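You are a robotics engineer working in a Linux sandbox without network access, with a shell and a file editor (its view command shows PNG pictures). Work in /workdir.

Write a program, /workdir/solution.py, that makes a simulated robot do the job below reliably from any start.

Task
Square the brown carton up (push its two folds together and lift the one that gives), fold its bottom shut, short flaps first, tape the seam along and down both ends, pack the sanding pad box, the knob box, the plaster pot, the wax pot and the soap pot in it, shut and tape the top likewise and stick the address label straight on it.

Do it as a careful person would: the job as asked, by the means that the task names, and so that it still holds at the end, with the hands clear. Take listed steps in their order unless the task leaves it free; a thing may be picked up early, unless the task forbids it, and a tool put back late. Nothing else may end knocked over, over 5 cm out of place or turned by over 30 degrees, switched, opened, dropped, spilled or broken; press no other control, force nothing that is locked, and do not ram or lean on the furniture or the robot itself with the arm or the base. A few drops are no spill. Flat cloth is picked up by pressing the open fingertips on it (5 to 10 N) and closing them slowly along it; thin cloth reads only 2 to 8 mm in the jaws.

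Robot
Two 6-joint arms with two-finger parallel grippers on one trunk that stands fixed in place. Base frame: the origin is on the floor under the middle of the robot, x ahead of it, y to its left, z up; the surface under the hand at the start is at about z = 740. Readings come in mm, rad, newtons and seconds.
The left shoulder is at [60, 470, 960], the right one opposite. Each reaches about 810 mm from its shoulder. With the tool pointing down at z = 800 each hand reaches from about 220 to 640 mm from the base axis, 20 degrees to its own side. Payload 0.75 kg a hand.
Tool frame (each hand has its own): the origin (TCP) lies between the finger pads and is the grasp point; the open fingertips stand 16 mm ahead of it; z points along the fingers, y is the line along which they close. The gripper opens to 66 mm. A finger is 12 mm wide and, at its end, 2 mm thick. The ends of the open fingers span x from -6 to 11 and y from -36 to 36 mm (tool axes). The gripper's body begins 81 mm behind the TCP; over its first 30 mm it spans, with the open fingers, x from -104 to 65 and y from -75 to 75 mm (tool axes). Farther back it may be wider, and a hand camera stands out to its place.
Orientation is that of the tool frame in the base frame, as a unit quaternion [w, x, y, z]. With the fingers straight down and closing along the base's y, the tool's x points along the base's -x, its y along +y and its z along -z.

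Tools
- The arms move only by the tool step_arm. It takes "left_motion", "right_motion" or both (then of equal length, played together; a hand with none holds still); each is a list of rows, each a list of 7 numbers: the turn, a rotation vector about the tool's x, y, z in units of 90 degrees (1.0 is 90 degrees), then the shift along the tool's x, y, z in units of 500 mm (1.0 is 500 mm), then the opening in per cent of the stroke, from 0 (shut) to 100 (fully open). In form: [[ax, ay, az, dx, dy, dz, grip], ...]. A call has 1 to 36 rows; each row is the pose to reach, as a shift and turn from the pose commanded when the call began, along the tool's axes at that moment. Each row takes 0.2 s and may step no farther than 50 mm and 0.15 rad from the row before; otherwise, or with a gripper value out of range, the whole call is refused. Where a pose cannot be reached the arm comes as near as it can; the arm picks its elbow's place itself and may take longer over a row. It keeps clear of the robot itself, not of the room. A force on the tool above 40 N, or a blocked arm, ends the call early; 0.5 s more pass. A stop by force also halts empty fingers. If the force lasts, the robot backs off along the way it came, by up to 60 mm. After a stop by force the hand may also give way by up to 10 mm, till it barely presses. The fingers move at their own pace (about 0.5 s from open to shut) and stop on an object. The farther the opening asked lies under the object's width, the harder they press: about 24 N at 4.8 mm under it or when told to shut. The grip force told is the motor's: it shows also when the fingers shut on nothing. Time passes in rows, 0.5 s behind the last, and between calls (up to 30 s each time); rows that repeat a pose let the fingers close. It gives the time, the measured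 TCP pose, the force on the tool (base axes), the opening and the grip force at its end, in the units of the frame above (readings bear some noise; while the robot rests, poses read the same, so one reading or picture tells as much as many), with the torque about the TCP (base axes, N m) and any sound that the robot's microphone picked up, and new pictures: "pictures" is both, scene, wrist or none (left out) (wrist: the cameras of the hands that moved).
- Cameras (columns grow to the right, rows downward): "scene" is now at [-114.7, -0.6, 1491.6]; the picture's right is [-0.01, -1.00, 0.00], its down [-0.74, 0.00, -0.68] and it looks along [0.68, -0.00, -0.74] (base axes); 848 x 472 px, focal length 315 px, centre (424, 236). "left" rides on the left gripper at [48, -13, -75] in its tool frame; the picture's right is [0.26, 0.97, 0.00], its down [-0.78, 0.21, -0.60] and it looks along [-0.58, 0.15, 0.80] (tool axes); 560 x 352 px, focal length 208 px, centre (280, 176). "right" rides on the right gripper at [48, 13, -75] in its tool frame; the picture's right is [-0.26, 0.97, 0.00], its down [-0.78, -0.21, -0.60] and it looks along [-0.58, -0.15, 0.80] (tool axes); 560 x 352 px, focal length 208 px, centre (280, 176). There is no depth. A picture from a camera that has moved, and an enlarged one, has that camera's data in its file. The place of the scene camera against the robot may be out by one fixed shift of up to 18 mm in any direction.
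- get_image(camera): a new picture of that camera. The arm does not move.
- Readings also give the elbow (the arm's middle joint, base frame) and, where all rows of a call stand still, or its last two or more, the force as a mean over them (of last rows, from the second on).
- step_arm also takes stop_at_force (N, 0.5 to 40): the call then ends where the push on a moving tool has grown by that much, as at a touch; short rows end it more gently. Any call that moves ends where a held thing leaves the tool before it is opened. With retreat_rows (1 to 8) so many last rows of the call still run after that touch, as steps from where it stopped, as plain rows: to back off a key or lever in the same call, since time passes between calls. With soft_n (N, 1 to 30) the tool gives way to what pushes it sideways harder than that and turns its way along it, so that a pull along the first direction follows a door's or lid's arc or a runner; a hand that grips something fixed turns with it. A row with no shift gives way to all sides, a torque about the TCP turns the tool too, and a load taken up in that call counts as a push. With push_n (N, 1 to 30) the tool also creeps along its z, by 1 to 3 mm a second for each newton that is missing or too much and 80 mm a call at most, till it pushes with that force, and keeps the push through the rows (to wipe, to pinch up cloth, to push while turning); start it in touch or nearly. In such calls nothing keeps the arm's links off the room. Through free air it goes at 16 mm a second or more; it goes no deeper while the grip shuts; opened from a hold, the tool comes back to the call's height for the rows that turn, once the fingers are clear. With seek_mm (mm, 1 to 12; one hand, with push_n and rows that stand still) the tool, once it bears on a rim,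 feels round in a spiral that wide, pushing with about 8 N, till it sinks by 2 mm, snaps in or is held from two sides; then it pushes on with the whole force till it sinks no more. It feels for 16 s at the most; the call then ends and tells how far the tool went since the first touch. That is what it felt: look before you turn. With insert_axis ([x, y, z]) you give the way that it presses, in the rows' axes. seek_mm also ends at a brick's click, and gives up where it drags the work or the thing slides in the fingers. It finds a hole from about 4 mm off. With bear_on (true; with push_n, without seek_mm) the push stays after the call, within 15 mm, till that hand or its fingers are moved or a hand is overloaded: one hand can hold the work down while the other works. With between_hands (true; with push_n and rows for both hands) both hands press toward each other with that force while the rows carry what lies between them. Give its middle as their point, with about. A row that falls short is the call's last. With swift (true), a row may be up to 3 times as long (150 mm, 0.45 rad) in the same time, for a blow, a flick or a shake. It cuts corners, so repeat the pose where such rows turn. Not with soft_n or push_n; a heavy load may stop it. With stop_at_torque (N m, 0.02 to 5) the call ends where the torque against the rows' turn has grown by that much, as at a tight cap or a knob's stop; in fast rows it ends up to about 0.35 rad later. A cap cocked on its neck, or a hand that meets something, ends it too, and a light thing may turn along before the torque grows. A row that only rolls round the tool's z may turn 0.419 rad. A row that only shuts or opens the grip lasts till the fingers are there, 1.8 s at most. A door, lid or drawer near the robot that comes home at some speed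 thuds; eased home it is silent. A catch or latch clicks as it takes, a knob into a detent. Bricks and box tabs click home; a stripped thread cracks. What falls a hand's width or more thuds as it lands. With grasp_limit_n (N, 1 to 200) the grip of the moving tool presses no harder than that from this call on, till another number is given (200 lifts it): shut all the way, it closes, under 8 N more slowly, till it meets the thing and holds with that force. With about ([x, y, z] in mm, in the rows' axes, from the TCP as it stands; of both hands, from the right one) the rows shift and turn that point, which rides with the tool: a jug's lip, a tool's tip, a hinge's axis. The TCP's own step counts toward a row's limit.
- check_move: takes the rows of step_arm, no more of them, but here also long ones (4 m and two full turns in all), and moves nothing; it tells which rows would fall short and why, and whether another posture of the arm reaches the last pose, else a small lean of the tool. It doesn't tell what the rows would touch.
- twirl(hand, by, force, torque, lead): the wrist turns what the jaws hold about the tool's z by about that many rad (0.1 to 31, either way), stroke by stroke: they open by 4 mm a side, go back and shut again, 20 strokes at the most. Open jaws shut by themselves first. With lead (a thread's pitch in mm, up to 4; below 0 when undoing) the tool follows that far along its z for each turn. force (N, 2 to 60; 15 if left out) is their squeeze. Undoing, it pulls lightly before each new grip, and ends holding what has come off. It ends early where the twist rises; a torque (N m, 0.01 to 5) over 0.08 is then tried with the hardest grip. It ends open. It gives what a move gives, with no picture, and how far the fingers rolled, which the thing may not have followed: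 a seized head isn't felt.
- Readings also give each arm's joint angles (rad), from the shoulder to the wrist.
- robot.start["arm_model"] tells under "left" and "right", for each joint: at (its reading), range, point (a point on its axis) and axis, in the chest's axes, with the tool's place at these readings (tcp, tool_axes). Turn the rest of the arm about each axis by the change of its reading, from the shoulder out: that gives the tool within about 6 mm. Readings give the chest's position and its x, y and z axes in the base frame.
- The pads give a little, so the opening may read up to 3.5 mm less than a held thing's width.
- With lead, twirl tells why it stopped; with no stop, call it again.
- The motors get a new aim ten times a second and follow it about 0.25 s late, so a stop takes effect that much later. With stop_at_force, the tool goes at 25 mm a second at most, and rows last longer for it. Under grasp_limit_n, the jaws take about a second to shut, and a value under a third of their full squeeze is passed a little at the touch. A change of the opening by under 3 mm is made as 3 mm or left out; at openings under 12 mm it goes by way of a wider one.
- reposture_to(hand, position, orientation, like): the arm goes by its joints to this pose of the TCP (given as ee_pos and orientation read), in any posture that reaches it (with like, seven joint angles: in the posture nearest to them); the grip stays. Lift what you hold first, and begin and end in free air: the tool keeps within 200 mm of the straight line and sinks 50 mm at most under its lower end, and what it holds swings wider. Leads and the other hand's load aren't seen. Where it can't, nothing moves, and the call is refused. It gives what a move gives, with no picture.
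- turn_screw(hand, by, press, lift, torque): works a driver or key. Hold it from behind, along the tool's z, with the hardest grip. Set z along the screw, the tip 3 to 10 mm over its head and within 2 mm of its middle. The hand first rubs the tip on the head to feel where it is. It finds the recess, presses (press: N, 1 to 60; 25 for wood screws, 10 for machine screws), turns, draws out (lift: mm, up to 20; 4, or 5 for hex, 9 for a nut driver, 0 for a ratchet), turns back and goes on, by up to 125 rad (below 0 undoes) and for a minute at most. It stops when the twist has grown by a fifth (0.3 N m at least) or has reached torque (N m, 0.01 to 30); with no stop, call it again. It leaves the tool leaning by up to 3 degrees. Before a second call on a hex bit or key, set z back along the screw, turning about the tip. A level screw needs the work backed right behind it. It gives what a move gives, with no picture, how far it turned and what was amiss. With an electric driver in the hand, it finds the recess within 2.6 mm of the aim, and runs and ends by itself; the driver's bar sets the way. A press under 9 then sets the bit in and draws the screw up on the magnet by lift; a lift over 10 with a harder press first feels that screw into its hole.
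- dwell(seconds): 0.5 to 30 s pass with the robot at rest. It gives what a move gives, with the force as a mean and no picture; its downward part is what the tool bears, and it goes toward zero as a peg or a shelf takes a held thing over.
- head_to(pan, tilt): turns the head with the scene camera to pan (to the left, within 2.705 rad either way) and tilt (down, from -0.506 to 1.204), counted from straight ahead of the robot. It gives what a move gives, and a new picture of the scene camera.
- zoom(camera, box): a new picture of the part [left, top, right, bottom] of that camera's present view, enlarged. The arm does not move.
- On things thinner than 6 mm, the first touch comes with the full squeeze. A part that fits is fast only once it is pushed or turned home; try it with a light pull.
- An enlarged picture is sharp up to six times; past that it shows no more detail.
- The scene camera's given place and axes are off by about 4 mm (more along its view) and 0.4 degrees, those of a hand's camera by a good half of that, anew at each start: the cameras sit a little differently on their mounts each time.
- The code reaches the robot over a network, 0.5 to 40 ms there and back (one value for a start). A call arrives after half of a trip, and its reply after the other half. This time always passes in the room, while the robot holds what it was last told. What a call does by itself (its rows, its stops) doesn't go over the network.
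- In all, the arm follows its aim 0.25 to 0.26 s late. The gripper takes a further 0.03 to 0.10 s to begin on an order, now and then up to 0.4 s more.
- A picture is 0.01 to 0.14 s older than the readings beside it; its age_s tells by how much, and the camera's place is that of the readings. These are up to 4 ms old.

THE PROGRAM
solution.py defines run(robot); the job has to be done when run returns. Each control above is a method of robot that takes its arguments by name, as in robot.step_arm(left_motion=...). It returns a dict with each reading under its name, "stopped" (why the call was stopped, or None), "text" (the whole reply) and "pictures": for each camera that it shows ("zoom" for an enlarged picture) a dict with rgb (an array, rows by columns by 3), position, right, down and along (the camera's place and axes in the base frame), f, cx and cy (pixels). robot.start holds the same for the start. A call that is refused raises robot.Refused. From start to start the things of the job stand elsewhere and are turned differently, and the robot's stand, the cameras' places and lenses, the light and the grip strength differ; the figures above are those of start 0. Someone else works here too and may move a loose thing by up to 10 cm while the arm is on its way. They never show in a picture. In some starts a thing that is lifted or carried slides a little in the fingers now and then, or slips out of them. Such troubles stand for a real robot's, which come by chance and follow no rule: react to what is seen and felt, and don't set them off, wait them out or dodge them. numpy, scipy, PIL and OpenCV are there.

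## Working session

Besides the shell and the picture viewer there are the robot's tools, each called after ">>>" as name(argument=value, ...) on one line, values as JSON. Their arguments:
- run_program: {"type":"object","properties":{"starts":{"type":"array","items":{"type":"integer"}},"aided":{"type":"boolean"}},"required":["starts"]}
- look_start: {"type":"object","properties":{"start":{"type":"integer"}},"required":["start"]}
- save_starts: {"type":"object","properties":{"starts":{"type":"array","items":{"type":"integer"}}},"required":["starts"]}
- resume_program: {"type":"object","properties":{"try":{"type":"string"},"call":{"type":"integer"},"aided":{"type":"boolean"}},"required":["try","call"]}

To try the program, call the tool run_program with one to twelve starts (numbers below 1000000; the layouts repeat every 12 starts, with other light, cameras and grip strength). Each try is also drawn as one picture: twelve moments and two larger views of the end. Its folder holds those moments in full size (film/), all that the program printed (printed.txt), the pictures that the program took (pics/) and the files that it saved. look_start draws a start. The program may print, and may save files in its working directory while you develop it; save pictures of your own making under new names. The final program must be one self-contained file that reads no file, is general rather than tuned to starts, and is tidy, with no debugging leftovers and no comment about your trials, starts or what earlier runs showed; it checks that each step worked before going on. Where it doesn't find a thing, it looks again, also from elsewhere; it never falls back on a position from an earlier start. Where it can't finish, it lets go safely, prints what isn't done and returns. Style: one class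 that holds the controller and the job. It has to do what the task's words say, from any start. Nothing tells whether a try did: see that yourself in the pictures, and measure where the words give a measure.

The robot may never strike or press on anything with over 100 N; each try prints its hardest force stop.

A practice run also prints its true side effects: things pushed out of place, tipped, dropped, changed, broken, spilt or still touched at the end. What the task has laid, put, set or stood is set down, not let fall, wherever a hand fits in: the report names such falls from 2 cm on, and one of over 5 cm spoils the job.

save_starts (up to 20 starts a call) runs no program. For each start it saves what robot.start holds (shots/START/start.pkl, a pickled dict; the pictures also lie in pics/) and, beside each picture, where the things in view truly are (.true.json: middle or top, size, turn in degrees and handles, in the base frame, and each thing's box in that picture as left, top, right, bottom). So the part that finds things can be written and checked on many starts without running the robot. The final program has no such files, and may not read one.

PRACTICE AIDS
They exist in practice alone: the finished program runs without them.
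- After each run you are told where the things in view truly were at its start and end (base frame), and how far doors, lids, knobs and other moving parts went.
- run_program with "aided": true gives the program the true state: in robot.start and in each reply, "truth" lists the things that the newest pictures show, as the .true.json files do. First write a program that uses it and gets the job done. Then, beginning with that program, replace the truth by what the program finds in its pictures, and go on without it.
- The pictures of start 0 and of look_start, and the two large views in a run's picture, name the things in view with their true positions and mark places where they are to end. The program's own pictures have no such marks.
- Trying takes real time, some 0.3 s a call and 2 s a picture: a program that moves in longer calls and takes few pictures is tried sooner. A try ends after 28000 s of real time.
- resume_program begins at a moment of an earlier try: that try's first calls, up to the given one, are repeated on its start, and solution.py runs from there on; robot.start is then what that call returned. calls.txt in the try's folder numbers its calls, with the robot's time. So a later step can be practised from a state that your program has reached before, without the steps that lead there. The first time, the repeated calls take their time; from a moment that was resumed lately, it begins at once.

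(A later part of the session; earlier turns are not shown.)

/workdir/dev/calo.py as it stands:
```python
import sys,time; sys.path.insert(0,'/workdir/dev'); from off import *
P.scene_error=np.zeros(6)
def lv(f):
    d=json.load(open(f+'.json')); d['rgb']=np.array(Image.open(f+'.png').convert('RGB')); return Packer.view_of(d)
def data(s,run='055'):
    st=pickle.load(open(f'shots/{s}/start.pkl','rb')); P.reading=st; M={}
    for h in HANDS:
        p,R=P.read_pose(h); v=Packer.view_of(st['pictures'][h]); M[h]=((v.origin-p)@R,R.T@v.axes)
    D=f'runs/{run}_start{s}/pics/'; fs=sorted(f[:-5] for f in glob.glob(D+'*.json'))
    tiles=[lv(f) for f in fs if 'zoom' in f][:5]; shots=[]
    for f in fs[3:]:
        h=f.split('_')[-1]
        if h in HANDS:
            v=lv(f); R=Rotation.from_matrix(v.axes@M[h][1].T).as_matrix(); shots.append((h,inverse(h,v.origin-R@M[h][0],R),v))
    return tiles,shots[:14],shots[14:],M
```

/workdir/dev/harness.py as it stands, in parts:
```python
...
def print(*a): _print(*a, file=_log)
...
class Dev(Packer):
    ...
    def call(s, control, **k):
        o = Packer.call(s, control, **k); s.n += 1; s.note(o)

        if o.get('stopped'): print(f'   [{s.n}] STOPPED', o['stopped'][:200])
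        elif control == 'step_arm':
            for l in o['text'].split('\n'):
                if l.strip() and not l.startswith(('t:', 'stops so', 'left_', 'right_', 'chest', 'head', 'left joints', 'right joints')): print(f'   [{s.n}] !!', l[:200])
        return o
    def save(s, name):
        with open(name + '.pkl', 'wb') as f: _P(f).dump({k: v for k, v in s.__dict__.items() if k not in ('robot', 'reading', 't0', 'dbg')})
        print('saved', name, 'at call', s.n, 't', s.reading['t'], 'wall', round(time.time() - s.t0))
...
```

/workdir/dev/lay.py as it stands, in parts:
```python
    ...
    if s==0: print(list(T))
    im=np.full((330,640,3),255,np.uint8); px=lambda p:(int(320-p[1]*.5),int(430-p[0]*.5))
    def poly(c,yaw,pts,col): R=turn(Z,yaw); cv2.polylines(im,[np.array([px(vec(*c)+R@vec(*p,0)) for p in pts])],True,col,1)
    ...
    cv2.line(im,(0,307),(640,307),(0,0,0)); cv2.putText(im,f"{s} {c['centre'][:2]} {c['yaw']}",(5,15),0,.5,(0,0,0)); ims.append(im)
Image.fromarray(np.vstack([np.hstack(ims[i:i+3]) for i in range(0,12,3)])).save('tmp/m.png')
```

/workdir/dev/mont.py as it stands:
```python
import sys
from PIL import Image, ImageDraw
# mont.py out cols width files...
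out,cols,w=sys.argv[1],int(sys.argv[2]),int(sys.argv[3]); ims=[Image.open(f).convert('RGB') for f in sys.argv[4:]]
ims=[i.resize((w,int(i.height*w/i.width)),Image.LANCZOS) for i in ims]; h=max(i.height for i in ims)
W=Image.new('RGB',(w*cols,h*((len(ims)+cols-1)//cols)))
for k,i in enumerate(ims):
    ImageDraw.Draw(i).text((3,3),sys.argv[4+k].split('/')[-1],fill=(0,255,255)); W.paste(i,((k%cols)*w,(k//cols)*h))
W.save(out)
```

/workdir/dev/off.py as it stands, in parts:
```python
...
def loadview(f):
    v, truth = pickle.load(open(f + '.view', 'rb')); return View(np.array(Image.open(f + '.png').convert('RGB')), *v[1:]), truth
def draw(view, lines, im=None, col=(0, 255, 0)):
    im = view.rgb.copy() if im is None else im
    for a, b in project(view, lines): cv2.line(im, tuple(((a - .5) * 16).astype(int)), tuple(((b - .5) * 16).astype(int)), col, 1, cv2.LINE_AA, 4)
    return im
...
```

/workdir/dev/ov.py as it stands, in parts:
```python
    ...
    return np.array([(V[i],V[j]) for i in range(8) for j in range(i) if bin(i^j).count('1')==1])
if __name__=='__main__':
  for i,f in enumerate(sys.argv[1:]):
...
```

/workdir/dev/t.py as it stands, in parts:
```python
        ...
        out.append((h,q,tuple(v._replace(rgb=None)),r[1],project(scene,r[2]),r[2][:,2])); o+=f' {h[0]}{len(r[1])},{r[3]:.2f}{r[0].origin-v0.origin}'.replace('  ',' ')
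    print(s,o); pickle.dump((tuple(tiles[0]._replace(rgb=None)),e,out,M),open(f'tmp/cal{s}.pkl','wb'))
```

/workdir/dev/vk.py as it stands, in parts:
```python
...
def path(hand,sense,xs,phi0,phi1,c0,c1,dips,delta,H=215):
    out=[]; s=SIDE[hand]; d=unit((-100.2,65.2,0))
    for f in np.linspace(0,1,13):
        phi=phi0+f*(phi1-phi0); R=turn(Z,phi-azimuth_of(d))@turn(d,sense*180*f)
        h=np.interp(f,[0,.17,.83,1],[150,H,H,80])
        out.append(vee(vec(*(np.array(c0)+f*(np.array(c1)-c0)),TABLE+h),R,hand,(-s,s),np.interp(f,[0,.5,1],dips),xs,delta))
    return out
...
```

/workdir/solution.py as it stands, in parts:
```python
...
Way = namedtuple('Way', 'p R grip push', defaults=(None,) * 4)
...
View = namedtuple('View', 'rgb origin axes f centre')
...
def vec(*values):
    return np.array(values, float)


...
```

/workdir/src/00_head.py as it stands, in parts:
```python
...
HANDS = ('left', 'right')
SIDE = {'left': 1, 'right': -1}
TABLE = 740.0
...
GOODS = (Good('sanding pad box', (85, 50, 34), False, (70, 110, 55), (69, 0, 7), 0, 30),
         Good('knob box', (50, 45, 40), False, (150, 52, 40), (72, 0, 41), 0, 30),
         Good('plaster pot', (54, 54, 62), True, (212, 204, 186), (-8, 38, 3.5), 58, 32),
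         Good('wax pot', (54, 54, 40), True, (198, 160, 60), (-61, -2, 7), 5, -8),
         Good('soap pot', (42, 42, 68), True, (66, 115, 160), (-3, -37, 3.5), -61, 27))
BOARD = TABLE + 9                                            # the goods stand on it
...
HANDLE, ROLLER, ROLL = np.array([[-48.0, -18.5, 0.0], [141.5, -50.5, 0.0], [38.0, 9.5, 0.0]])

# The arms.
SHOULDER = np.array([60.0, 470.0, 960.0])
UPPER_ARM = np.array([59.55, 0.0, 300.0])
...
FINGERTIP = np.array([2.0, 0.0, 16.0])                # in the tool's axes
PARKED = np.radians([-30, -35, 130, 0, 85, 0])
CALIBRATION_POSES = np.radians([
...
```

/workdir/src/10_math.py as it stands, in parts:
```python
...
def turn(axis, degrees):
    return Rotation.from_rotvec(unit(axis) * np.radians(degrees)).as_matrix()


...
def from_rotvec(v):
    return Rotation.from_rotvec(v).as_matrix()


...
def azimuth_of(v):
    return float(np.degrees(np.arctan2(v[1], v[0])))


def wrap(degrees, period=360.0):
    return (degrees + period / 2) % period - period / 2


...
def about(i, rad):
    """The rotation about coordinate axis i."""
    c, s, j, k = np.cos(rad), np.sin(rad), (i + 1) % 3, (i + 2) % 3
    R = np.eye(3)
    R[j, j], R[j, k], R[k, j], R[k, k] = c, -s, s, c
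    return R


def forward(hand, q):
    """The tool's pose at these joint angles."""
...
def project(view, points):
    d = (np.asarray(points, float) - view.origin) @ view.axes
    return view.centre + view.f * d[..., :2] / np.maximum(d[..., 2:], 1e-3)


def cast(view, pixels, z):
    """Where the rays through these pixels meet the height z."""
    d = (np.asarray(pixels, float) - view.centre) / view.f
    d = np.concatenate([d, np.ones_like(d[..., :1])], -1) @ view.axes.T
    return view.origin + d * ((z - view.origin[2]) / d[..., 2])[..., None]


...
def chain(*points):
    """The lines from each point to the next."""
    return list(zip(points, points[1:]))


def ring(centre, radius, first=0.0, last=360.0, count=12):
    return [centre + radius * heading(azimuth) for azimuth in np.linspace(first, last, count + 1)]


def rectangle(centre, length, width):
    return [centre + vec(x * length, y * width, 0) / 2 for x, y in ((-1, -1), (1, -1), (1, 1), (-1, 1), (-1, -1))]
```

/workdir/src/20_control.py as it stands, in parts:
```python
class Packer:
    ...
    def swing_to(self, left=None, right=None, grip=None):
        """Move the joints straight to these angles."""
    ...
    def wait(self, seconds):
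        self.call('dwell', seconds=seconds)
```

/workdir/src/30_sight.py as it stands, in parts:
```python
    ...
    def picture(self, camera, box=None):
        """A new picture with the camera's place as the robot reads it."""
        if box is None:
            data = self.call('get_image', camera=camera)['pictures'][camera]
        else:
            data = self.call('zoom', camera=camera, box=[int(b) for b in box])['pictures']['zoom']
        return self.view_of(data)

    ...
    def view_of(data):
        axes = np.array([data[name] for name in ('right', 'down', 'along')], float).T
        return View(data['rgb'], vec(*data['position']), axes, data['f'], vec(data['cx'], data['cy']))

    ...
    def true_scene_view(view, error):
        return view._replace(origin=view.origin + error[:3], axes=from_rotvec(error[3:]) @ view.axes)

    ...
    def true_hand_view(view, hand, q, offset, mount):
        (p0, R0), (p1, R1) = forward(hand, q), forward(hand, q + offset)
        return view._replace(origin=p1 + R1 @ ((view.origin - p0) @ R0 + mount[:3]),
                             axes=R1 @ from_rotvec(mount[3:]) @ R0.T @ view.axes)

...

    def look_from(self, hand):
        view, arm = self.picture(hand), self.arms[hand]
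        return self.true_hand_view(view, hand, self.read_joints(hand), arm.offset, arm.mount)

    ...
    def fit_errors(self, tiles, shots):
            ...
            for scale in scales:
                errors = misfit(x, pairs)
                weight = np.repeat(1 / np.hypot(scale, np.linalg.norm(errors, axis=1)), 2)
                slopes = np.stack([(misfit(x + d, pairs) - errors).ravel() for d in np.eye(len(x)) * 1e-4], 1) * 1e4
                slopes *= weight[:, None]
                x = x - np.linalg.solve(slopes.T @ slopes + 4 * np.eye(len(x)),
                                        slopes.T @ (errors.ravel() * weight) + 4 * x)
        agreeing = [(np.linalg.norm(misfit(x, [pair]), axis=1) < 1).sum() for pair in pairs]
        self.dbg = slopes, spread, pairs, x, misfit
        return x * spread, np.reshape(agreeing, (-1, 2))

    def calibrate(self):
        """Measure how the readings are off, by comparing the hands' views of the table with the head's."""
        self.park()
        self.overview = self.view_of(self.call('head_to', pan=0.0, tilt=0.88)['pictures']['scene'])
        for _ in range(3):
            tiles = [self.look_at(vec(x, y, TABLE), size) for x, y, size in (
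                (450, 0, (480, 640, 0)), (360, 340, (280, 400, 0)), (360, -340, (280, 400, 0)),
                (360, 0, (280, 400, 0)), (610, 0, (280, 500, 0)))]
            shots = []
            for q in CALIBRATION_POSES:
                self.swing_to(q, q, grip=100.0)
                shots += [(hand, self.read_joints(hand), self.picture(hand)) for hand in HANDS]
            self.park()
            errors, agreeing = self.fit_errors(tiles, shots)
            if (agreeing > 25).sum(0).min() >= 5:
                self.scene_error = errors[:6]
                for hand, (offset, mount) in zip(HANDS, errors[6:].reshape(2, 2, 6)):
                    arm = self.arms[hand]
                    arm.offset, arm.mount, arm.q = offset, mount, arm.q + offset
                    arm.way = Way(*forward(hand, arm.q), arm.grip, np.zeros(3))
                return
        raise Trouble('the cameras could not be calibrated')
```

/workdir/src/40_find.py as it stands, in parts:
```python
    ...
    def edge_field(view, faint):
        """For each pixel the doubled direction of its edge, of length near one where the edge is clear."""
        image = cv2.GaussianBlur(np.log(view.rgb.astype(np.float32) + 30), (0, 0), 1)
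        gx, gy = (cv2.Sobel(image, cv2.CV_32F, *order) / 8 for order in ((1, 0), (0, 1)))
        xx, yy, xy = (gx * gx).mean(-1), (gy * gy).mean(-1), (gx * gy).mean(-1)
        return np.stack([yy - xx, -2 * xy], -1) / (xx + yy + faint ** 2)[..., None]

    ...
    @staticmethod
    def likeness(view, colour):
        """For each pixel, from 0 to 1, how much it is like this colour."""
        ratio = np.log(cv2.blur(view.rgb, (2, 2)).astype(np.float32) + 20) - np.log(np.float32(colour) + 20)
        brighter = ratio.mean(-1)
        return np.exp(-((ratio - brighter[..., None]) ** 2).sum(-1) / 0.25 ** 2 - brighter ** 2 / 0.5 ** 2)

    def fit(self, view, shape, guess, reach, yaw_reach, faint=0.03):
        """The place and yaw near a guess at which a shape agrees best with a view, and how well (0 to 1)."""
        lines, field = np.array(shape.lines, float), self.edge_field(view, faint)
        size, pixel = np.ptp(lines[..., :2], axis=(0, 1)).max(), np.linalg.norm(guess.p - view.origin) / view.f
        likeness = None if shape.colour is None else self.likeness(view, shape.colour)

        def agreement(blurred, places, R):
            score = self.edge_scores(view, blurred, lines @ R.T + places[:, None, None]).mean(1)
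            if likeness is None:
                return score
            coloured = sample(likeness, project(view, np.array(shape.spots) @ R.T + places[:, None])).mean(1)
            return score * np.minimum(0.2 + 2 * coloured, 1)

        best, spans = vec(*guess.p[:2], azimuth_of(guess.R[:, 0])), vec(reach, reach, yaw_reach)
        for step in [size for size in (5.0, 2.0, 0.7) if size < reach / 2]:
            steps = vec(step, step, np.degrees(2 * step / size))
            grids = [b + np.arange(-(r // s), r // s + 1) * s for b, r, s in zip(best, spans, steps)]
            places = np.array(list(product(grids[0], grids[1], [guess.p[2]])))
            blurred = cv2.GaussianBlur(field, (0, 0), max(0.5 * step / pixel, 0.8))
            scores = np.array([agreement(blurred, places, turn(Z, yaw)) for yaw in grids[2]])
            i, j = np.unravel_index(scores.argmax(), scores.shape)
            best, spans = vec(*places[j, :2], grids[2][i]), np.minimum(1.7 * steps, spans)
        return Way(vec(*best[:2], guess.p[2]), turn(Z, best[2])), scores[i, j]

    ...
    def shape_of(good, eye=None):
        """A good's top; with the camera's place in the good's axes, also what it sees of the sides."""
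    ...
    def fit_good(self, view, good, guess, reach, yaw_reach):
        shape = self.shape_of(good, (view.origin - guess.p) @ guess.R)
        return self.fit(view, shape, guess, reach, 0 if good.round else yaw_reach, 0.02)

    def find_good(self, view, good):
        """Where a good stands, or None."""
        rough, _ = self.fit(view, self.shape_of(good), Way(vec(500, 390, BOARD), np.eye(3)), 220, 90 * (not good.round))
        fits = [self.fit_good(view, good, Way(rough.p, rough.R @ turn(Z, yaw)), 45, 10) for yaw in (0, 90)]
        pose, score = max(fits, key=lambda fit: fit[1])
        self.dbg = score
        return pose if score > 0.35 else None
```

```bash
cd /workdir; cat > dev/t2.py <<'E'
from calo import *
def gtorque(h,q):
    def U(q):
        p,R=forward(h,q); W=p-R[:,2]*199.7; E=SHOULDER+about(1,q[1])@UPPER_ARM
        return 9.81*(0.8*(E[2]+960)/2+0.7*(E[2]+W[2])/2+0.2*W[2]+1.0*(W[2]+R[2,2]*80-R[2,0]*5))/1000
    return vec(*[-(U(q+1e-5*np.eye(6)[i])-U(q))/1e-5 for i in range(6)])
FE=dict(dir=(lambda s:s.dir,20),flex=(lambda s:s.g,vec(10,10,10,50,50,50)),sgn=(lambda s:np.tanh(s.g/.03),20),gain=(lambda s:s.q-vec(.5,.3,1.6,0,1.1,0),15),sin=(lambda s:np.sin(s.q),20),cos=(lambda s:np.cos(s.q),20),base=(None,vec(5,5,5,10,10,10)),link=(None,vec(2,2,2,2,2,2)))
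def load(s):
    tile,e,out,M=pickle.load(open(f'tmp/cal{s}.pkl','rb')); S=[]; prev={h:PARKED for h in HANDS}; rng=np.random.default_rng(0)
    for k,o in enumerate(out):
        if o is None: continue
        h,q,v,px,th,z=o; i=rng.permutation(len(px))[:60]
        S.append(SimpleNamespace(h=h,q=q,v=View(*v),px=px[i],th=th[i],z=z[i],g=gtorque(h,q),dir=np.sign(q-prev[h])*(k<14),k=k)); prev[h]=q
    return View(*tile),e,S,M
def hview(s,a,use):
    dq=a[:6]/1e3; base=np.zeros(6); link=np.zeros(6)
    for i,n in enumerate(use):
        c=a[12+6*i:18+6*i]
        if n=='base': base=c
        elif n=='link': link=c
        else: dq=dq+c*FE[n][0](s)/1e3
    v=P.true_hand_view(s.v,s.h,s.q,dq,a[6:12]*[1,1,1,1e-3,1e-3,1e-3])
    if link.any():
        up=about(2,-SIDE[s.h]*s.q[0])@about(1,s.q[1]); v=v._replace(origin=v.origin+up@link[:3]+up@about(1,s.q[2]-np.pi/2)@link[3:])
    if base.any():
        Q=from_rotvec(base[3:]/1e3); o=SHOULDER*vec(1,SIDE[s.h],1); v=v._replace(origin=o+base[:3]+Q@(v.origin-o),axes=Q@v.axes)
    return v
def solve(tile,e,S,use):
    sig=np.r_[[12]*3,[12]*3,np.tile(np.concatenate([[40]*6,[2]*3,[4]*3]+[np.ones(6)*FE[n][1] for n in use]),2)]
    def res(p):
        sc=P.true_scene_view(tile,p[:6]*[1,1,1,1e-3,1e-3,1e-3]); A=p[6:].reshape(2,-1)
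        return np.concatenate([(project(hview(s,A[HANDS.index(s.h)],use),cast(sc,s.th,s.z))-s.px).ravel() for s in S])
    p=np.zeros(len(sig)); p[:6]=e[:6]*[1,1,1,1e3,1e3,1e3]; p[6:].reshape(2,-1)[:,:12]=e[6:].reshape(2,12)*([1e3]*6+[1]*3+[1e3]*3)
    for it in range(3):
        r=res(p); J=np.stack([(res(p+d*sig)-r)/1e-4 for d in np.eye(len(p))*1e-4],1)/.5
        p=p-sig*np.linalg.solve(J.T@J+np.eye(len(p)),J.T@r/.5+p/sig)
    return p,np.sqrt(np.mean(res(p)**2))
if __name__=='__main__':
  for s in map(int,sys.argv[1:]):
    tile,e,S,M=load(s); print(s,' '.join(f"{'+'.join(use)}:{solve(tile,e,S,use)[1]:.2f}" for use in ((),('dir',),('flex',),('sgn',),('gain',),('sin','cos'),('base',),('link',),('flex','sgn'),('base','link'))))
E
cd dev; (python t2.py 0 1 2 3 4 5 > ../tmp/a.txt & python t2.py 7 8 9 10 11 > ../tmp/b.txt; wait); cat ../tmp/a.txt ../tmp/b.txt
```

```text
0 :1.00 dir:0.72 flex:0.89 sgn:0.95 gain:0.92 sin+cos:0.86 base:0.93 link:0.95 flex+sgn:0.84 base+link:0.83
1 :0.25 dir:0.22 flex:0.24 sgn:0.24 gain:0.23 sin+cos:0.21 base:0.22 link:0.23 flex+sgn:0.23 base+link:0.21
2 :0.64 dir:0.39 flex:0.54 sgn:0.61 gain:0.54 sin+cos:0.50 base:0.60 link:0.59 flex+sgn:0.47 base+link:0.54
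3 :0.46 dir:0.41 flex:0.42 sgn:0.44 gain:0.39 sin+cos:0.36 base:0.32 link:0.33 flex+sgn:0.41 base+link:0.30
4 :0.76 dir:0.51 flex:0.62 sgn:0.70 gain:0.59 sin+cos:0.49 base:0.49 link:0.61 flex+sgn:0.60 base+link:0.46
5 :0.59 dir:0.39 flex:0.46 sgn:0.56 gain:0.45 sin+cos:0.41 base:0.54 link:0.56 flex+sgn:0.43 base+link:0.45
7 :0.27 dir:0.25 flex:0.24 sgn:0.25 gain:0.25 sin+cos:0.22 base:0.22 link:0.23 flex+sgn:0.24 base+link:0.21
8 :0.38 dir:0.35 flex:0.30 sgn:0.35 gain:0.31 sin+cos:0.27 base:0.24 link:0.28 flex+sgn:0.29 base+link:0.22
9 :0.29 dir:0.20 flex:0.25 sgn:0.27 gain:0.24 sin+cos:0.21 base:0.27 link:0.27 flex+sgn:0.25 base+link:0.26
10 :0.33 dir:0.26 flex:0.27 sgn:0.32 gain:0.26 sin+cos:0.23 base:0.27 link:0.29 flex+sgn:0.26 base+link:0.26
11 :0.59 dir:0.57 flex:0.58 sgn:0.58 gain:0.58 sin+cos:0.53 base:0.58 link:0.58 flex+sgn:0.57 base+link:0.55
```

```bash
cd /workdir; cat > dev/t3.py <<'E'
from t2 import *
for s in (0,1,2,3,4,5,7,8,9,10,11):
    tile,e,S,M=load(s); S=[x for x in S if x.k<14]; p,r=solve(tile,e,S,('dir',)); A=p[6:].reshape(2,-1)
    age=[np.mean([json.load(open(f))['age_s'] for f in sorted(glob.glob(f'runs/055_start{s}/pics/*{h}.json'))[1:8]]) for h in HANDS]
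    print(s,f'{r:.2f} age {age[0]:.2f} {age[1]:.2f}','dirL',A[0,12:].round(),'dirR',A[1,12:].round(),'mount',A[0,6:9],A[1,6:9],'scene',p[:3]-e[:3])
E
cd dev; python t3.py
```

```text
0 0.66 age 0.12 0.13 dirL [-0.  3.  4. -6.  1. -2.] dirR [-1.  1.  0. -5. -2. -1.] mount [ 5.9  0.3 -2. ] [ 4.7 -1.3 -2. ] scene [ 5.4  4.9 -5.1]
1 0.21 age 0.04 0.04 dirL [ 0.  0.  0. -0.  0. -0.] dirR [ 0. -0.  0. -1. -0. -0.] mount [-0.7 -1.4  1.7] [ 0.1 -0.5  1.9] scene [ 0.5 -0.2 -0.8]
2 0.32 age 0.13 0.12 dirL [-1. -4. -4. -4. -2. -1.] dirR [-0. -0. -0. -3. -1. -0.] mount [ 4.7 -0.9 -8.9] [ 1.8  1.1 -0.5] scene [ 2.1 -1.8 -5.7]
3 0.27 age 0.04 0.04 dirL [-1.  1. -1. -2. -2. -0.] dirR [-0.  1. -1. -1. -1. -1.] mount [1.5 1.3 4.7] [-0.6 -1.8  1.9] scene [ 1.5  0.9 -0.3]
4 0.42 age 0.09 0.08 dirL [-0. -4. -3. -3. -1. -2.] dirR [-0. -3. -2. -3. -0. -2.] mount [ 2.8  0.3 -2.6] [1.5 1.  2.1] scene [-3.1  2.3  0.6]
5 0.28 age 0.09 0.09 dirL [-1. -1. -1. -2. -1.  0.] dirR [-1. -3. -3. -4. -2.  0.] mount [ 3.5 -0.4 -3. ] [-1.4 -0.4 -1.4] scene [ 1.9  1.1 -2. ]
7 0.21 age 0.03 0.04 dirL [-0.  0.  0. -1.  0.  0.] dirR [ 0. -0. -1. -0. -1.  1.] mount [ 1.8  2.  -1.6] [-1.7  1.8 -2.4] scene [-0.  -1.2 -0.5]
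8 0.30 age 0.03 0.03 dirL [-1. -1. -2.  0. -2.  1.] dirR [-0. -1. -1. -1. -2. -0.] mount [-0.7 -2.2 -1.5] [-1.9 -0.2 -1.7] scene [ 0.1  2.6 -2.6]
9 0.18 age 0.04 0.04 dirL [-0. -2. -3. -1. -2. -0.] dirR [-0. -1. -1. -1. -1. -0.] mount [-2.1  0.5 -0.9] [-0.4 -0.9  0. ] scene [ 0.7  0.  -1.9]
10 0.24 age 0.04 0.04 dirL [-0.  0. -1. -1. -1.  1.] dirR [ 0. -1. -1. -1. -2.  0.] mount [-0.1 -2.7  3.2] [-1.4  1.5 -1.8] scene [ 0.2  0.3 -1.1]
11 0.22 age 0.04 0.04 dirL [-0. -1. -1. -1. -1.  0.] dirR [-0. -1. -1. -0. -0.  1.] mount [-0.3 -1.1  0.4] [ 2.3 -0.  -2.9] scene [ 0.1  1.1 -0.1]
```

```bash
cd /workdir
python - <<'E'
p='src/30_sight.py'; s=open(p).read()
s=s.replace("""    def look_from(self, hand):
""","""    def look_from(self, hand):
        self.wait(STILL)
""")
s=s.replace("""        self.overview = self.view_of(self.call('head_to', pan=0.0, tilt=0.88)['pictures']['scene'])
""","""        self.call('head_to', pan=0.0, tilt=0.88)
        self.wait(STILL)
        self.overview = self.picture('scene')
""")
s=s.replace("""                self.swing_to(q, q, grip=100.0)
""","""                self.swing_to(q, q, grip=100.0)
                self.wait(STILL)
""")
s=s.replace("        self.dbg = slopes, spread, pairs, x, misfit\n","        self.dbg = slopes, spread, pairs, x, misfit\n")
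open(p,'w').write(s)
p='src/00_head.py'; s=open(p).read()
s=s.replace("PARKED =","STILL = 1.0                                           # seconds until a picture shows a moved arm at rest\nPARKED =")
open(p,'w').write(s)
E
cat > dev/t.py <<'E'
import sys,time; sys.path.insert(0,'/workdir/dev'); from off import *
ims=[]
for s,i in ((1,0),(9,2),(0,1),(8,1)):
    v,t=loadview(f'runs/055_start{s}/goods'); g=GOODS[i]; im=v.rgb.copy()
    w,sc=P.fit(v,P.shape_of(g),Way(vec(500,390,BOARD),np.eye(3)),220,90*(not g.round)); print(s,sc,w.p-t[g.name]['centre'])
    draw(v,np.array(P.shape_of(g).lines)@w.R.T+w.p,im); L=P.likeness(v,g.colour); f=np.linalg.norm(P.edge_field(v,.03),axis=-1)
    ims.append(np.hstack([im[:380,300:800],np.dstack([L*255]*3)[:380,300:800],np.dstack([f*255]*3)[:380,300:800]]).astype(np.uint8))
Image.fromarray(np.vstack(ims[:3])).save('tmp/m.png')
E
python dev/t.py
```

```text
1 0.6740099737011576 [  4.  -3. -17.]
9 0.4097392371177983 [-165.   123.3  -31. ]
0 0.6317897504658719 [-29. -11. -20.]
8 0.4869099828619218 [  1.4   3.1 -20. ]
```

View /workdir/tmp/m.png

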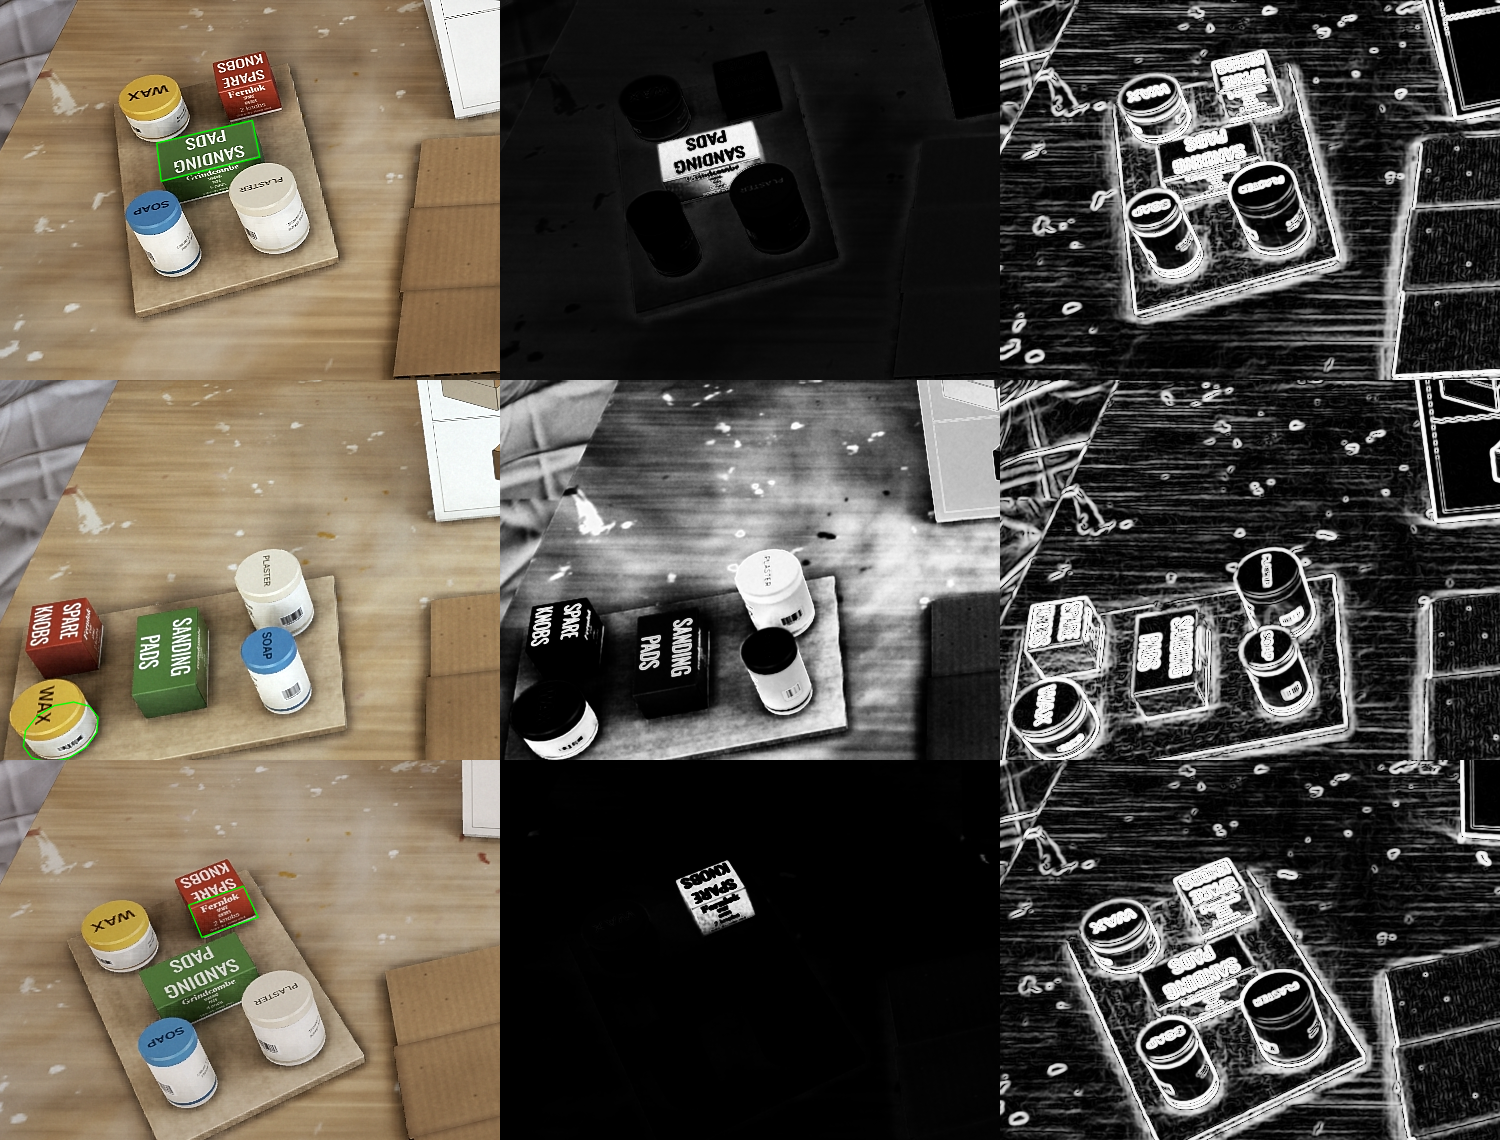

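```bash
cd /workdir; python - <<'E'
p='src/40_find.py'; s=open(p).read()
s=s.replace('''        """For each pixel, from 0 to 1, how much it is like this colour."""''','''        """For each pixel, from 0 to 1, how much it is like this colour; print on the colour is bridged."""''')
s=s.replace('''        return np.exp(-((ratio - brighter[..., None]) ** 2).sum(-1) / 0.25 ** 2 - brighter ** 2 / 0.5 ** 2)
''','''        like = np.exp(-((ratio - brighter[..., None]) ** 2).sum(-1) / 0.25 ** 2 - brighter ** 2 / 0.5 ** 2)
        return cv2.morphologyEx(like, cv2.MORPH_CLOSE, np.ones((7, 7)))
''')
s=s.replace("score * np.minimum(0.2 + 2 * coloured, 1)","score * (0.1 + 0.9 * coloured)")
i=s.index('    def find_good')
s=s[:i]+'''    def find_good(self, view, good):
        """Where a good stands, or None."""
        guess = Way(vec(500, 390, BOARD), np.eye(3))
        if good.round:
            pose, score = self.fit_good(view, good, self.fit_good(view, good, guess, 220, 0)[0], 6, 0)
        else:
            rough, _ = self.fit(view, self.shape_of(good), guess, 220, 90)
            pose, score = max((self.fit_good(view, good, Way(rough.p, rough.R @ turn(Z, yaw)), 45, 10)
                               for yaw in (0, 90)), key=lambda fit: fit[1])
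        self.dbg = score
        return pose if score > 0.25 else None
'''
open(p,'w').write(s)
E
cat > dev/t.py <<'E'
import sys,time; sys.path.insert(0,'/workdir/dev'); from off import *
S=[0,1,2,3,4,5,7,8,9,10,11]; ims=[]
for s in S:
    v,t=loadview(f'runs/055_start{s}/goods'); o=f'{s} '; o2='   wrist '; im=v.rgb.copy(); t0=time.process_time()
    for g in GOODS:
        c=vec(*t[g.name]['centre'])
        w=P.find_good(v,g); sc=P.dbg
        if w is None: o+=f'NONE {sc:.2f} | '; continue
        o+=f"{g.name[:4]}{(w.p-c)[:2].round()} {'' if g.round else round(wrap(azimuth_of(w.R[:,0])-t[g.name]['yaw'],180))} {sc:.2f} | "
        f=f'runs/055_start{s}/w{g.name[:3]}'
        if os.path.exists(f+'.view'):
            v2,_=loadview(f); w2,sc=P.fit_good(v2,g,w,14,8); o2+=f"{sc:.2f} "
    print(o,o2)
E
python dev/t.py
```

```text
0 sand[3. 9.] -1 0.39 | knob[ 7. 11.] 0 0.63 | plas[5. 8.]  0.69 | wax [ 3. 10.]  0.63 | soap[2. 7.]  0.74 |     wrist 0.24 0.29 0.70 0.63 0.40 
1 sand[ 3. -3.] -1 0.37 | knob[ 6. -2.] 0 0.60 | plas[ 3. -2.]  0.68 | wax [ 2. -3.]  0.74 | soap[ 3. -3.]  0.73 |     wrist 0.57 0.37 0.66 0.63 0.46 
2 sand[14. -4.] -2 0.47 | knob[16. -3.] 0 0.30 | plas[14. -6.]  0.75 | wax [16. -1.]  0.71 | soap[13. -3.]  0.76 |     wrist 0.51 0.37 0.71 0.60 0.61 
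3 sand[9. 0.] 0 0.50 | knob[ 8. -1.] -1 0.46 | plas[ 9. -1.]  0.66 | wax [ 8. -1.]  0.74 | soap[ 7. -2.]  0.68 |     wrist 0.42 0.26 0.62 0.58 0.65 
4 sand[0. 6.] 1 0.60 | knob[0. 6.] 1 0.57 | plas[2. 8.]  0.70 | wax [-1.  4.]  0.72 | soap[0. 6.]  0.75 |     wrist 0.40 0.58 0.58 0.62 
5 sand[10.  5.] 0 0.58 | knob[9. 3.] 1 0.42 | plas[11.  7.]  0.70 | wax [11.  3.]  0.72 | soap[10.  6.]  0.72 |     wrist 0.47 0.54 0.68 0.47 
7 sand[11. -3.] 0 0.54 | knob[14. -3.] -3 0.47 | plas[ 9. -4.]  0.70 | wax [12. -4.]  0.74 | soap[ 9. -4.]  0.76 |     wrist 0.56 0.61 0.76 0.54 0.70 
8 sand[2. 2.] 0 0.52 | knob[3. 1.] -2 0.29 | plas[3. 1.]  0.65 | wax [0. 1.]  0.65 | soap[1. 0.]  0.71 |     wrist 0.41 0.46 0.45 0.42 0.47 
9 sand[-2.  5.] 0 0.51 | knob[-4.  7.] 2 0.37 | plas[-2.  6.]  0.65 | wax [-5.  4.]  0.73 | soap[-3.  4.]  0.75 |     wrist 0.23 0.27 0.75 0.64 0.76 
10 sand[ 5. -5.] 1 0.53 | knob[ 6. -5.] -1 0.46 | plas[ 3. -6.]  0.70 | wax [ 5. -6.]  0.70 | soap[ 3. -4.]  0.76 |     wrist 0.51 0.12 0.77 0.59 0.76 
11 sand[ 3. -4.] -1 0.60 | knob[ 1. -5.] -4 0.43 | plas[ 3. -3.]  0.70 | wax [ 1. -6.]  0.69 | soap[ 3. -4.]  0.76 |     wrist 0.59 0.43 0.71 0.63 0.22 
```

```bash
cd /workdir; python - <<'E'
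p='src/40_find.py'; s=open(p).read()
s=s.replace("def likeness(view, colour):","def likeness(view, colour, bridge=1):").replace("np.ones((7, 7)))\n","np.ones((bridge, bridge)))\n").replace("; print on the colour is bridged.","; gaps so wide in pixels are bridged.")
s=s.replace("self.likeness(view, shape.colour)","self.likeness(view, shape.colour, int(4 / pixel) * 2 + 1)").replace("score > 0.25","score > 0.2")
s+='''
    def find_gun(self, view):
        """The lying tape gun, or None."""
        top = ROLL + 25 * Z
        lines = chain(*ring(top, 53)) + chain(*ring(top, 36.5))
        lines += 3 * chain((-35, -7.5, 9), (-151, -7.5, 9)) + 3 * chain((-35, -29.5, 11), (-151, -29.5, 11))
        shape = Shape(lines, ring(top, 26, count=6) + [vec(x, -18.5, 10) for x in range(-140, -40, 15)], RED)
        pose, score = self.fit(view, shape, Way(vec(440, -300, TABLE + 29), np.eye(3)), 160, 40)
        self.dbg = score, shape
        return pose if score > 0.25 else None

    def find_label(self, view, guess=Way(vec(420, -470, TABLE + 75), np.eye(3)), reach=200):
        """The address label, with x along it and away from its free end, or None."""
        corners = rectangle(0 * Z, 114, 76)
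        shape = Shape(chain(*corners), [0.9 * corner for corner in corners], (225, 222, 220))
        pose, score = self.fit(view, shape, guess, reach, 40, 0.06)
        self.dbg = score, shape
        return pose if score > 0.35 else None
'''
open(p,'w').write(s)
p='src/00_head.py'; s=open(p).read()
s=s.replace("\n# The arms.","RED, ORANGE = (165, 35, 30), (190, 115, 40)\n\n# The arms.")
open(p,'w').write(s)
E
python dev/t.py | cut -c1-150 | head -3; cat > dev/t2.py <<'E'
import sys,time; sys.path.insert(0,'/workdir/dev'); from off import *
S=[0,1,2,3,4,5,7,8,9,10,11]; ims=[]
for s in S:
    v,t=loadview(f'runs/055_start{s}/right'); im=v.rgb.copy(); t0=time.process_time(); o=f'{s} '
    for f,n,y in ((P.find_gun,'red tape gun',0),(P.find_label,'address label',90)):
        w=f(v); sc,sh=P.dbg
        if w is None: o+=f'NONE {sc:.2f}'; continue
        o+=f"{(w.p-t[n]['centre'])[:2]} {wrap(azimuth_of(w.R[:,0])-t[n]['yaw']-y):.1f} {sc:.2f} | "; draw(v,np.array(sh.lines,float)@w.R.T+w.p,im)
        if y==0:
            v2,_=loadview(f'runs/055_start{s}/wgun'); Image.fromarray(draw(v2,np.array(sh.lines,float)@w.R.T+w.p)).save(f'tmp/w{s}.png')
    print(o,round(time.process_time()-t0,1)); Image.fromarray(im[30:430,100:600]).save(f'tmp/o{s}.png')
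E
python dev/t2.py; python dev/mont.py tmp/m.png 3 560 tmp/o{7,9,10}.png tmp/w{7,9,10}.png
```

```text
0 sand[3. 9.] -1 0.40 | knob[ 7. 11.] 0 0.63 | plas[5. 8.]  0.69 | wax [ 3. 10.]  0.63 | soap[2. 7.]  0.74 |     wrist 0.25 0.33 0.71 0.63 0.41 
1 sand[ 3. -3.] -1 0.38 | knob[ 6. -2.] 0 0.60 | plas[ 3. -2.]  0.68 | wax [ 2. -3.]  0.74 | soap[ 3. -3.]  0.74 |     wrist 0.57 0.38 0.66 0.64 0.47 
2 sand[14. -4.] -2 0.47 | knob[16. -3.] -1 0.32 | plas[14. -6.]  0.75 | wax [16. -1.]  0.71 | soap[13. -3.]  0.76 |     wrist 0.52 0.45 0.71 0.62 0.61
0 [ 7.  -3.7] 0.4 0.46 | [ 7.3 -8. ] 0.0 0.65 |  2.4
1 [ 1.7 -1.3] -0.0 0.61 | [ 2.3 -3. ] -0.0 0.86 |  2.5
2 [  0.3 -10. ] -0.6 0.51 | [ -2.3 -15. ] -1.7 0.72 |  2.5
3 [5.7 1. ] 0.1 0.60 | [6.7 0. ] -1.0 0.90 |  2.5
4 [-2.   1.7] -1.3 0.54 | [-0.3 -1.7] 0.3 0.84 |  2.4
5 [10.7 -4.3] 0.2 0.56 | [ 9. -7.] -0.0 0.68 |  2.5
7 [ 1.7 -2.7] -0.6 0.61 | [ 0.7 -3.3] -1.0 0.87 |  2.5
8 [3.3 1. ] 0.1 0.53 | [6.  1.3] -0.7 0.82 |  2.5
9 [7.  3.3] 0.8 0.55 | [10.   1.3] 0.7 0.78 |  2.5
10 [-2.3 -3.3] -1.3 0.63 | [-3.  -2.3] -1.1 0.90 |  2.5
11 [-7. -2.] -1.6 0.55 | [-6.3 -3.7] -0.7 0.82 |  2.5
```

View /workdir/tmp/m.png

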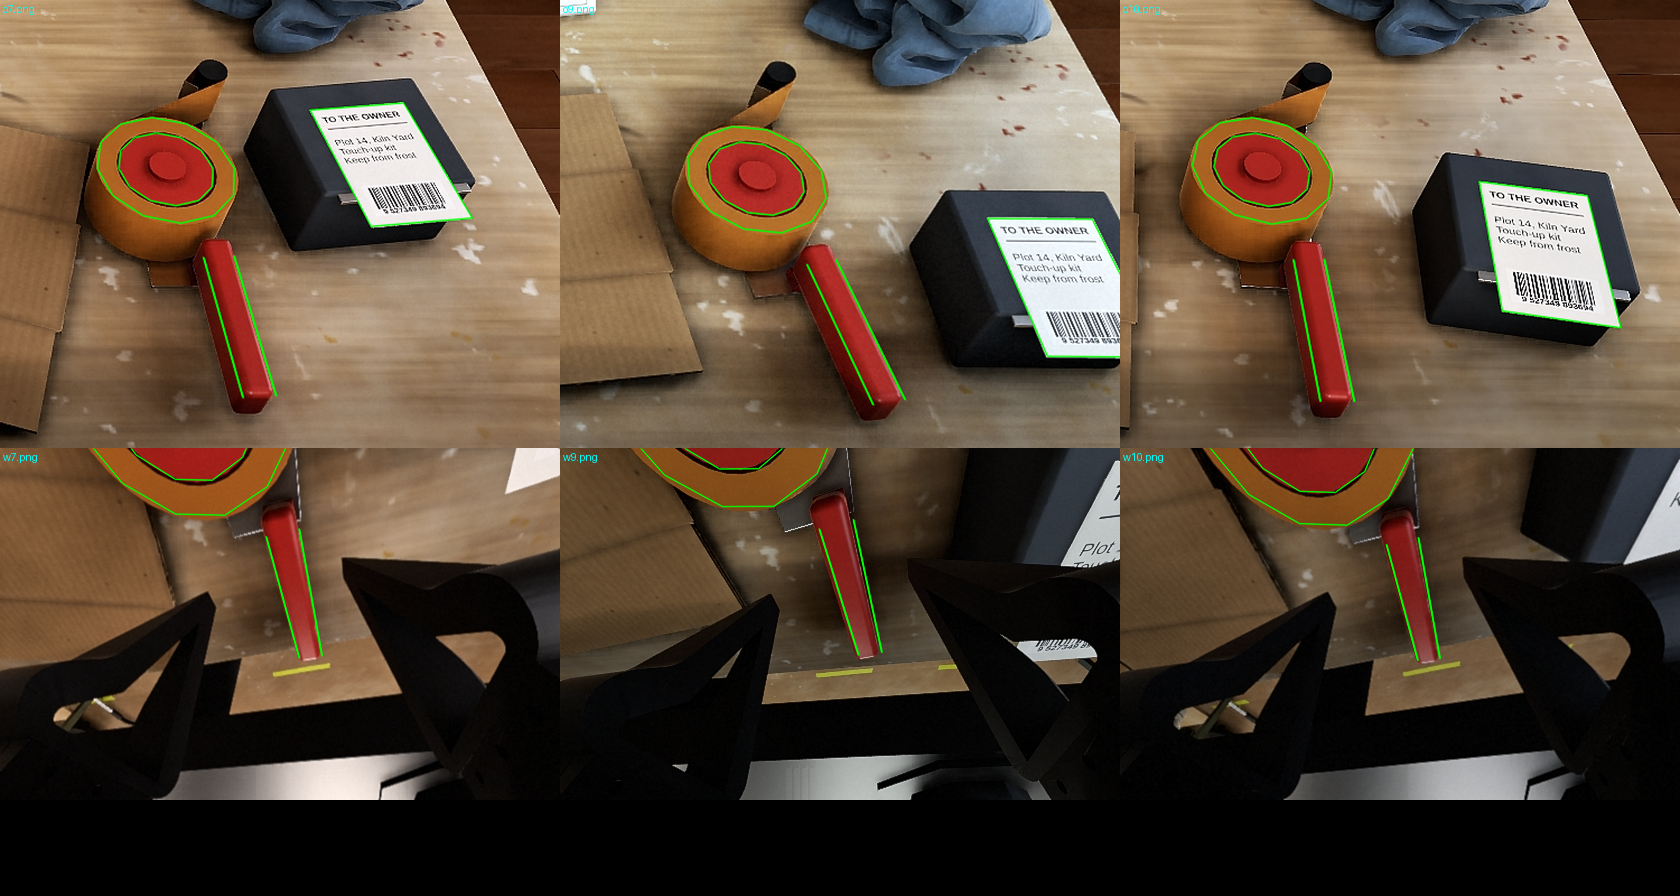

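```bash
cd /workdir; sed -i 's/chain((-35, -7.5, 9), (-151, -7.5, 9)) + 3 \* chain((-35, -29.5, 11), (-151, -29.5, 11))/chain((-25, -8, -12), (-148, -8, -12)) + 3 * chain((-25, -27.5, 11), (-148, -27.5, 11))/' src/40_find.py; python dev/t2.py | cut -c1-30 | tr '\n' ' '; for r in 026 027 031 036 044 049 050; do echo; echo $r $(ls runs/${r}_start6/*.view | xargs -n1 basename | sed 's/.view//'); done
```

```text
0 [ 6.3 -3. ] -0.2 0.51 | [ 7. 1 [ 1.7 -1.3] -0.4 0.64 | [ 2. 2 [-0.3 -9.3] -1.2 0.57 | [ -2 3 [5.7 1.7] -0.2 0.66 | [6.7 0 4 [-2.  1.] -0.6 0.61 | [-0.3  5 [10.7 -3.7] -0.2 0.57 | [ 9. 7 [ 1.7 -2.7] -1.3 0.67 | [ 0. 8 [3.3 1. ] -0.5 0.58 | [6.  1 9 [7.  3.3] 0.2 0.57 | [10.    10 [-2.3 -2.7] -1.4 0.66 | [-3 11 [-7.  -2.7] -1.0 0.59 | [-6 
026 v0 v1

027 f2 f3 f4 f5 f6 f9 r0 r1 r2

031 r0 r1 r2

036 f1 f2 f3 f4 f5 f6 f7 f8 f9

044 p0 p1 p2 t0 t1 t2 t3 t4

049 r0 r1 v0 v1 v2 v3 v4 v9

050 aknob aplas asand asoap awax bknob bplas bsand bwax wknob wplas wsand wsoap wwax
```

```bash
cd /workdir; python dev/mont.py tmp/m.png 3 620 runs/026_start6/v{0,1}.png runs/031_start6/r2.png runs/036_start6/f9.png runs/044_start6/t4.png runs/049_start6/{v4,v9}.png runs/050_start6/bsand.png runs/054_start6/s6.png
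```

```text
(no output)
```

View /workdir/tmp/m.png

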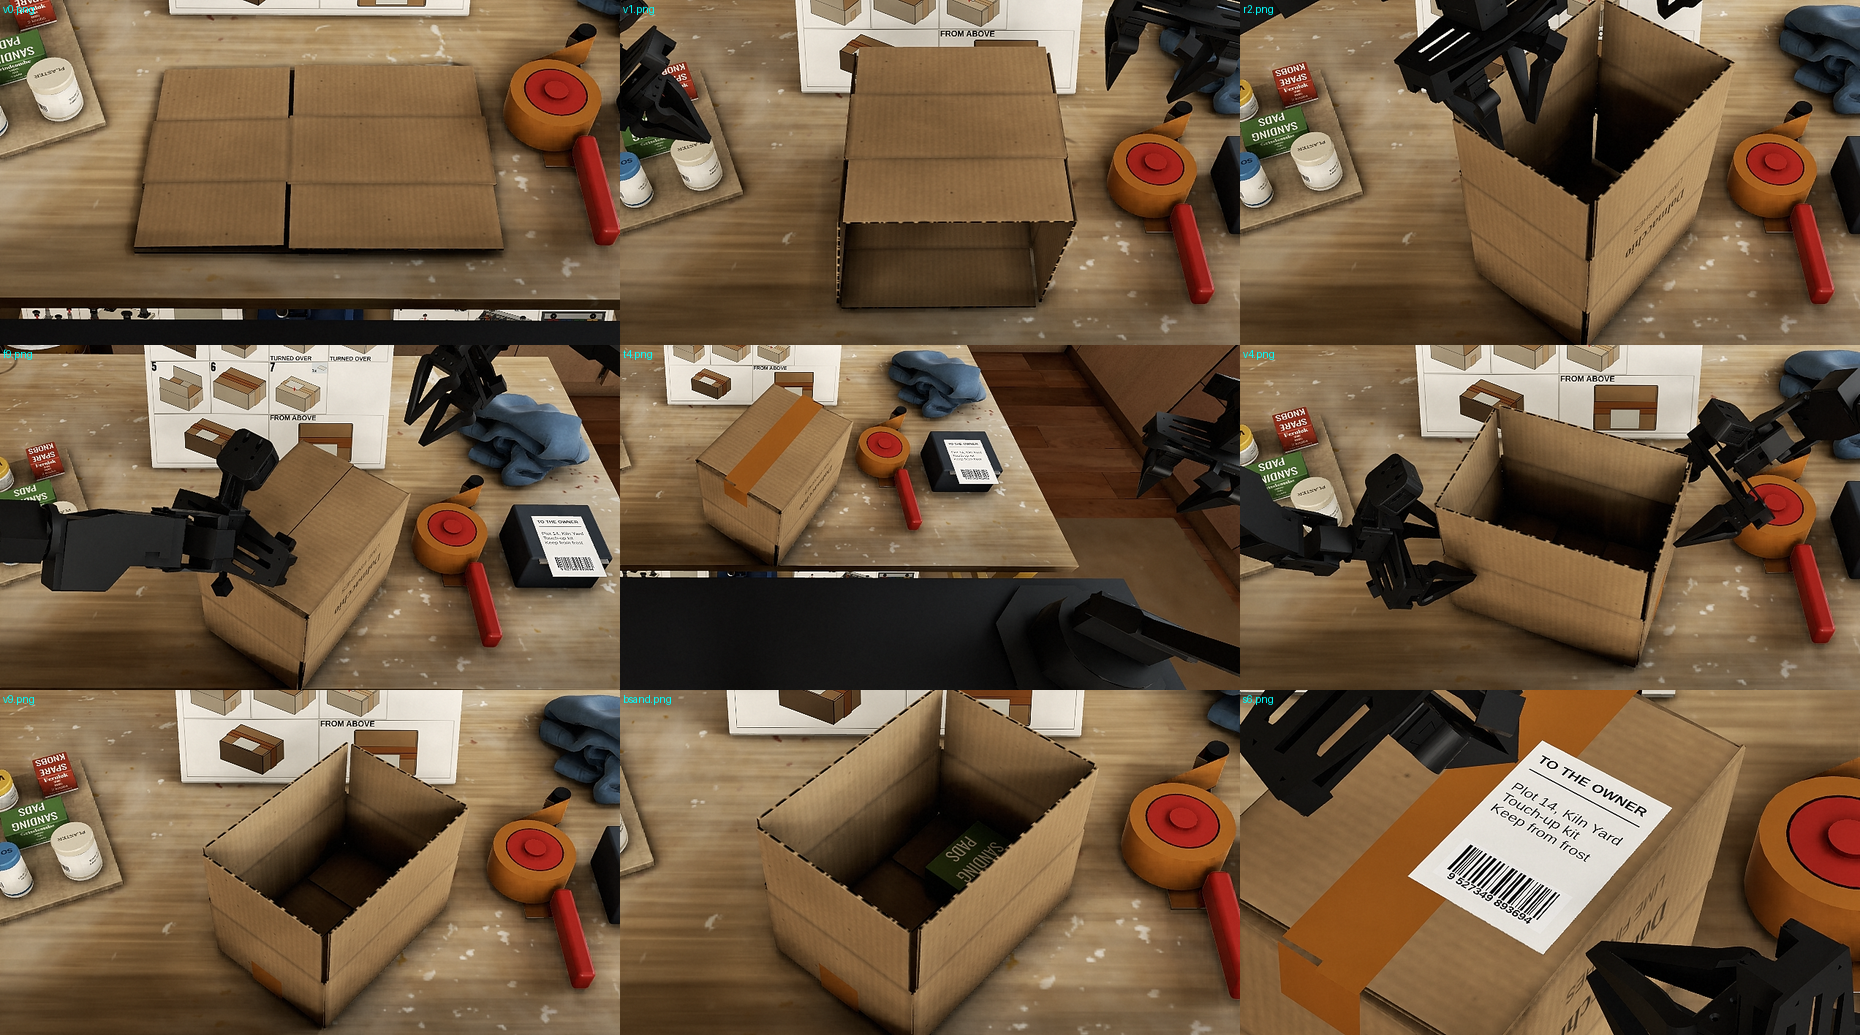

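```bash
cd /workdir; python - <<'E'
p='dev/lay.py'; s=open(p).read()
i=s.index("    T={}"); j=s.index("    im=np.full")
s=s[:i]+"    T=loadview(f'runs/055_start{s}/wgun' if s!=6 else 'runs/024_start6/label')[1]\n    if s==6: T={**loadview('runs/024_start6/s0')[1],**loadview('runs/024_start6/goods')[1],**T}\n    if s==0: print(list(T))\n"+s[j:]
open(p,'w').write(s)
E
python dev/lay.py
```

```text
['brown carton', 'sanding pad box', 'brown carton inside', 'knob box', 'plaster pot', 'wax pot', 'soap pot', 'address label', 'brown carton front bottom flap', 'brown carton left bottom flap', 'brown carton left wall', 'brown carton back bottom flap', 'brown carton back wall', 'brown carton left top flap', 'brown carton front top flap', 'brown carton back top flap', 'label feeder', 'goods board', 'red tape gun', 'brown carton right top flap', 'brown carton right bottom flap', 'carton leaflet']Traceback (most recent call last):
  File "/workdir/dev/lay.py", line 15, in <module>
    poly(t['centre'],t['yaw'],rect(*t['size'][:2]),(0,120,0))
                     ~^^^^^^^
KeyError: 'yaw'
```

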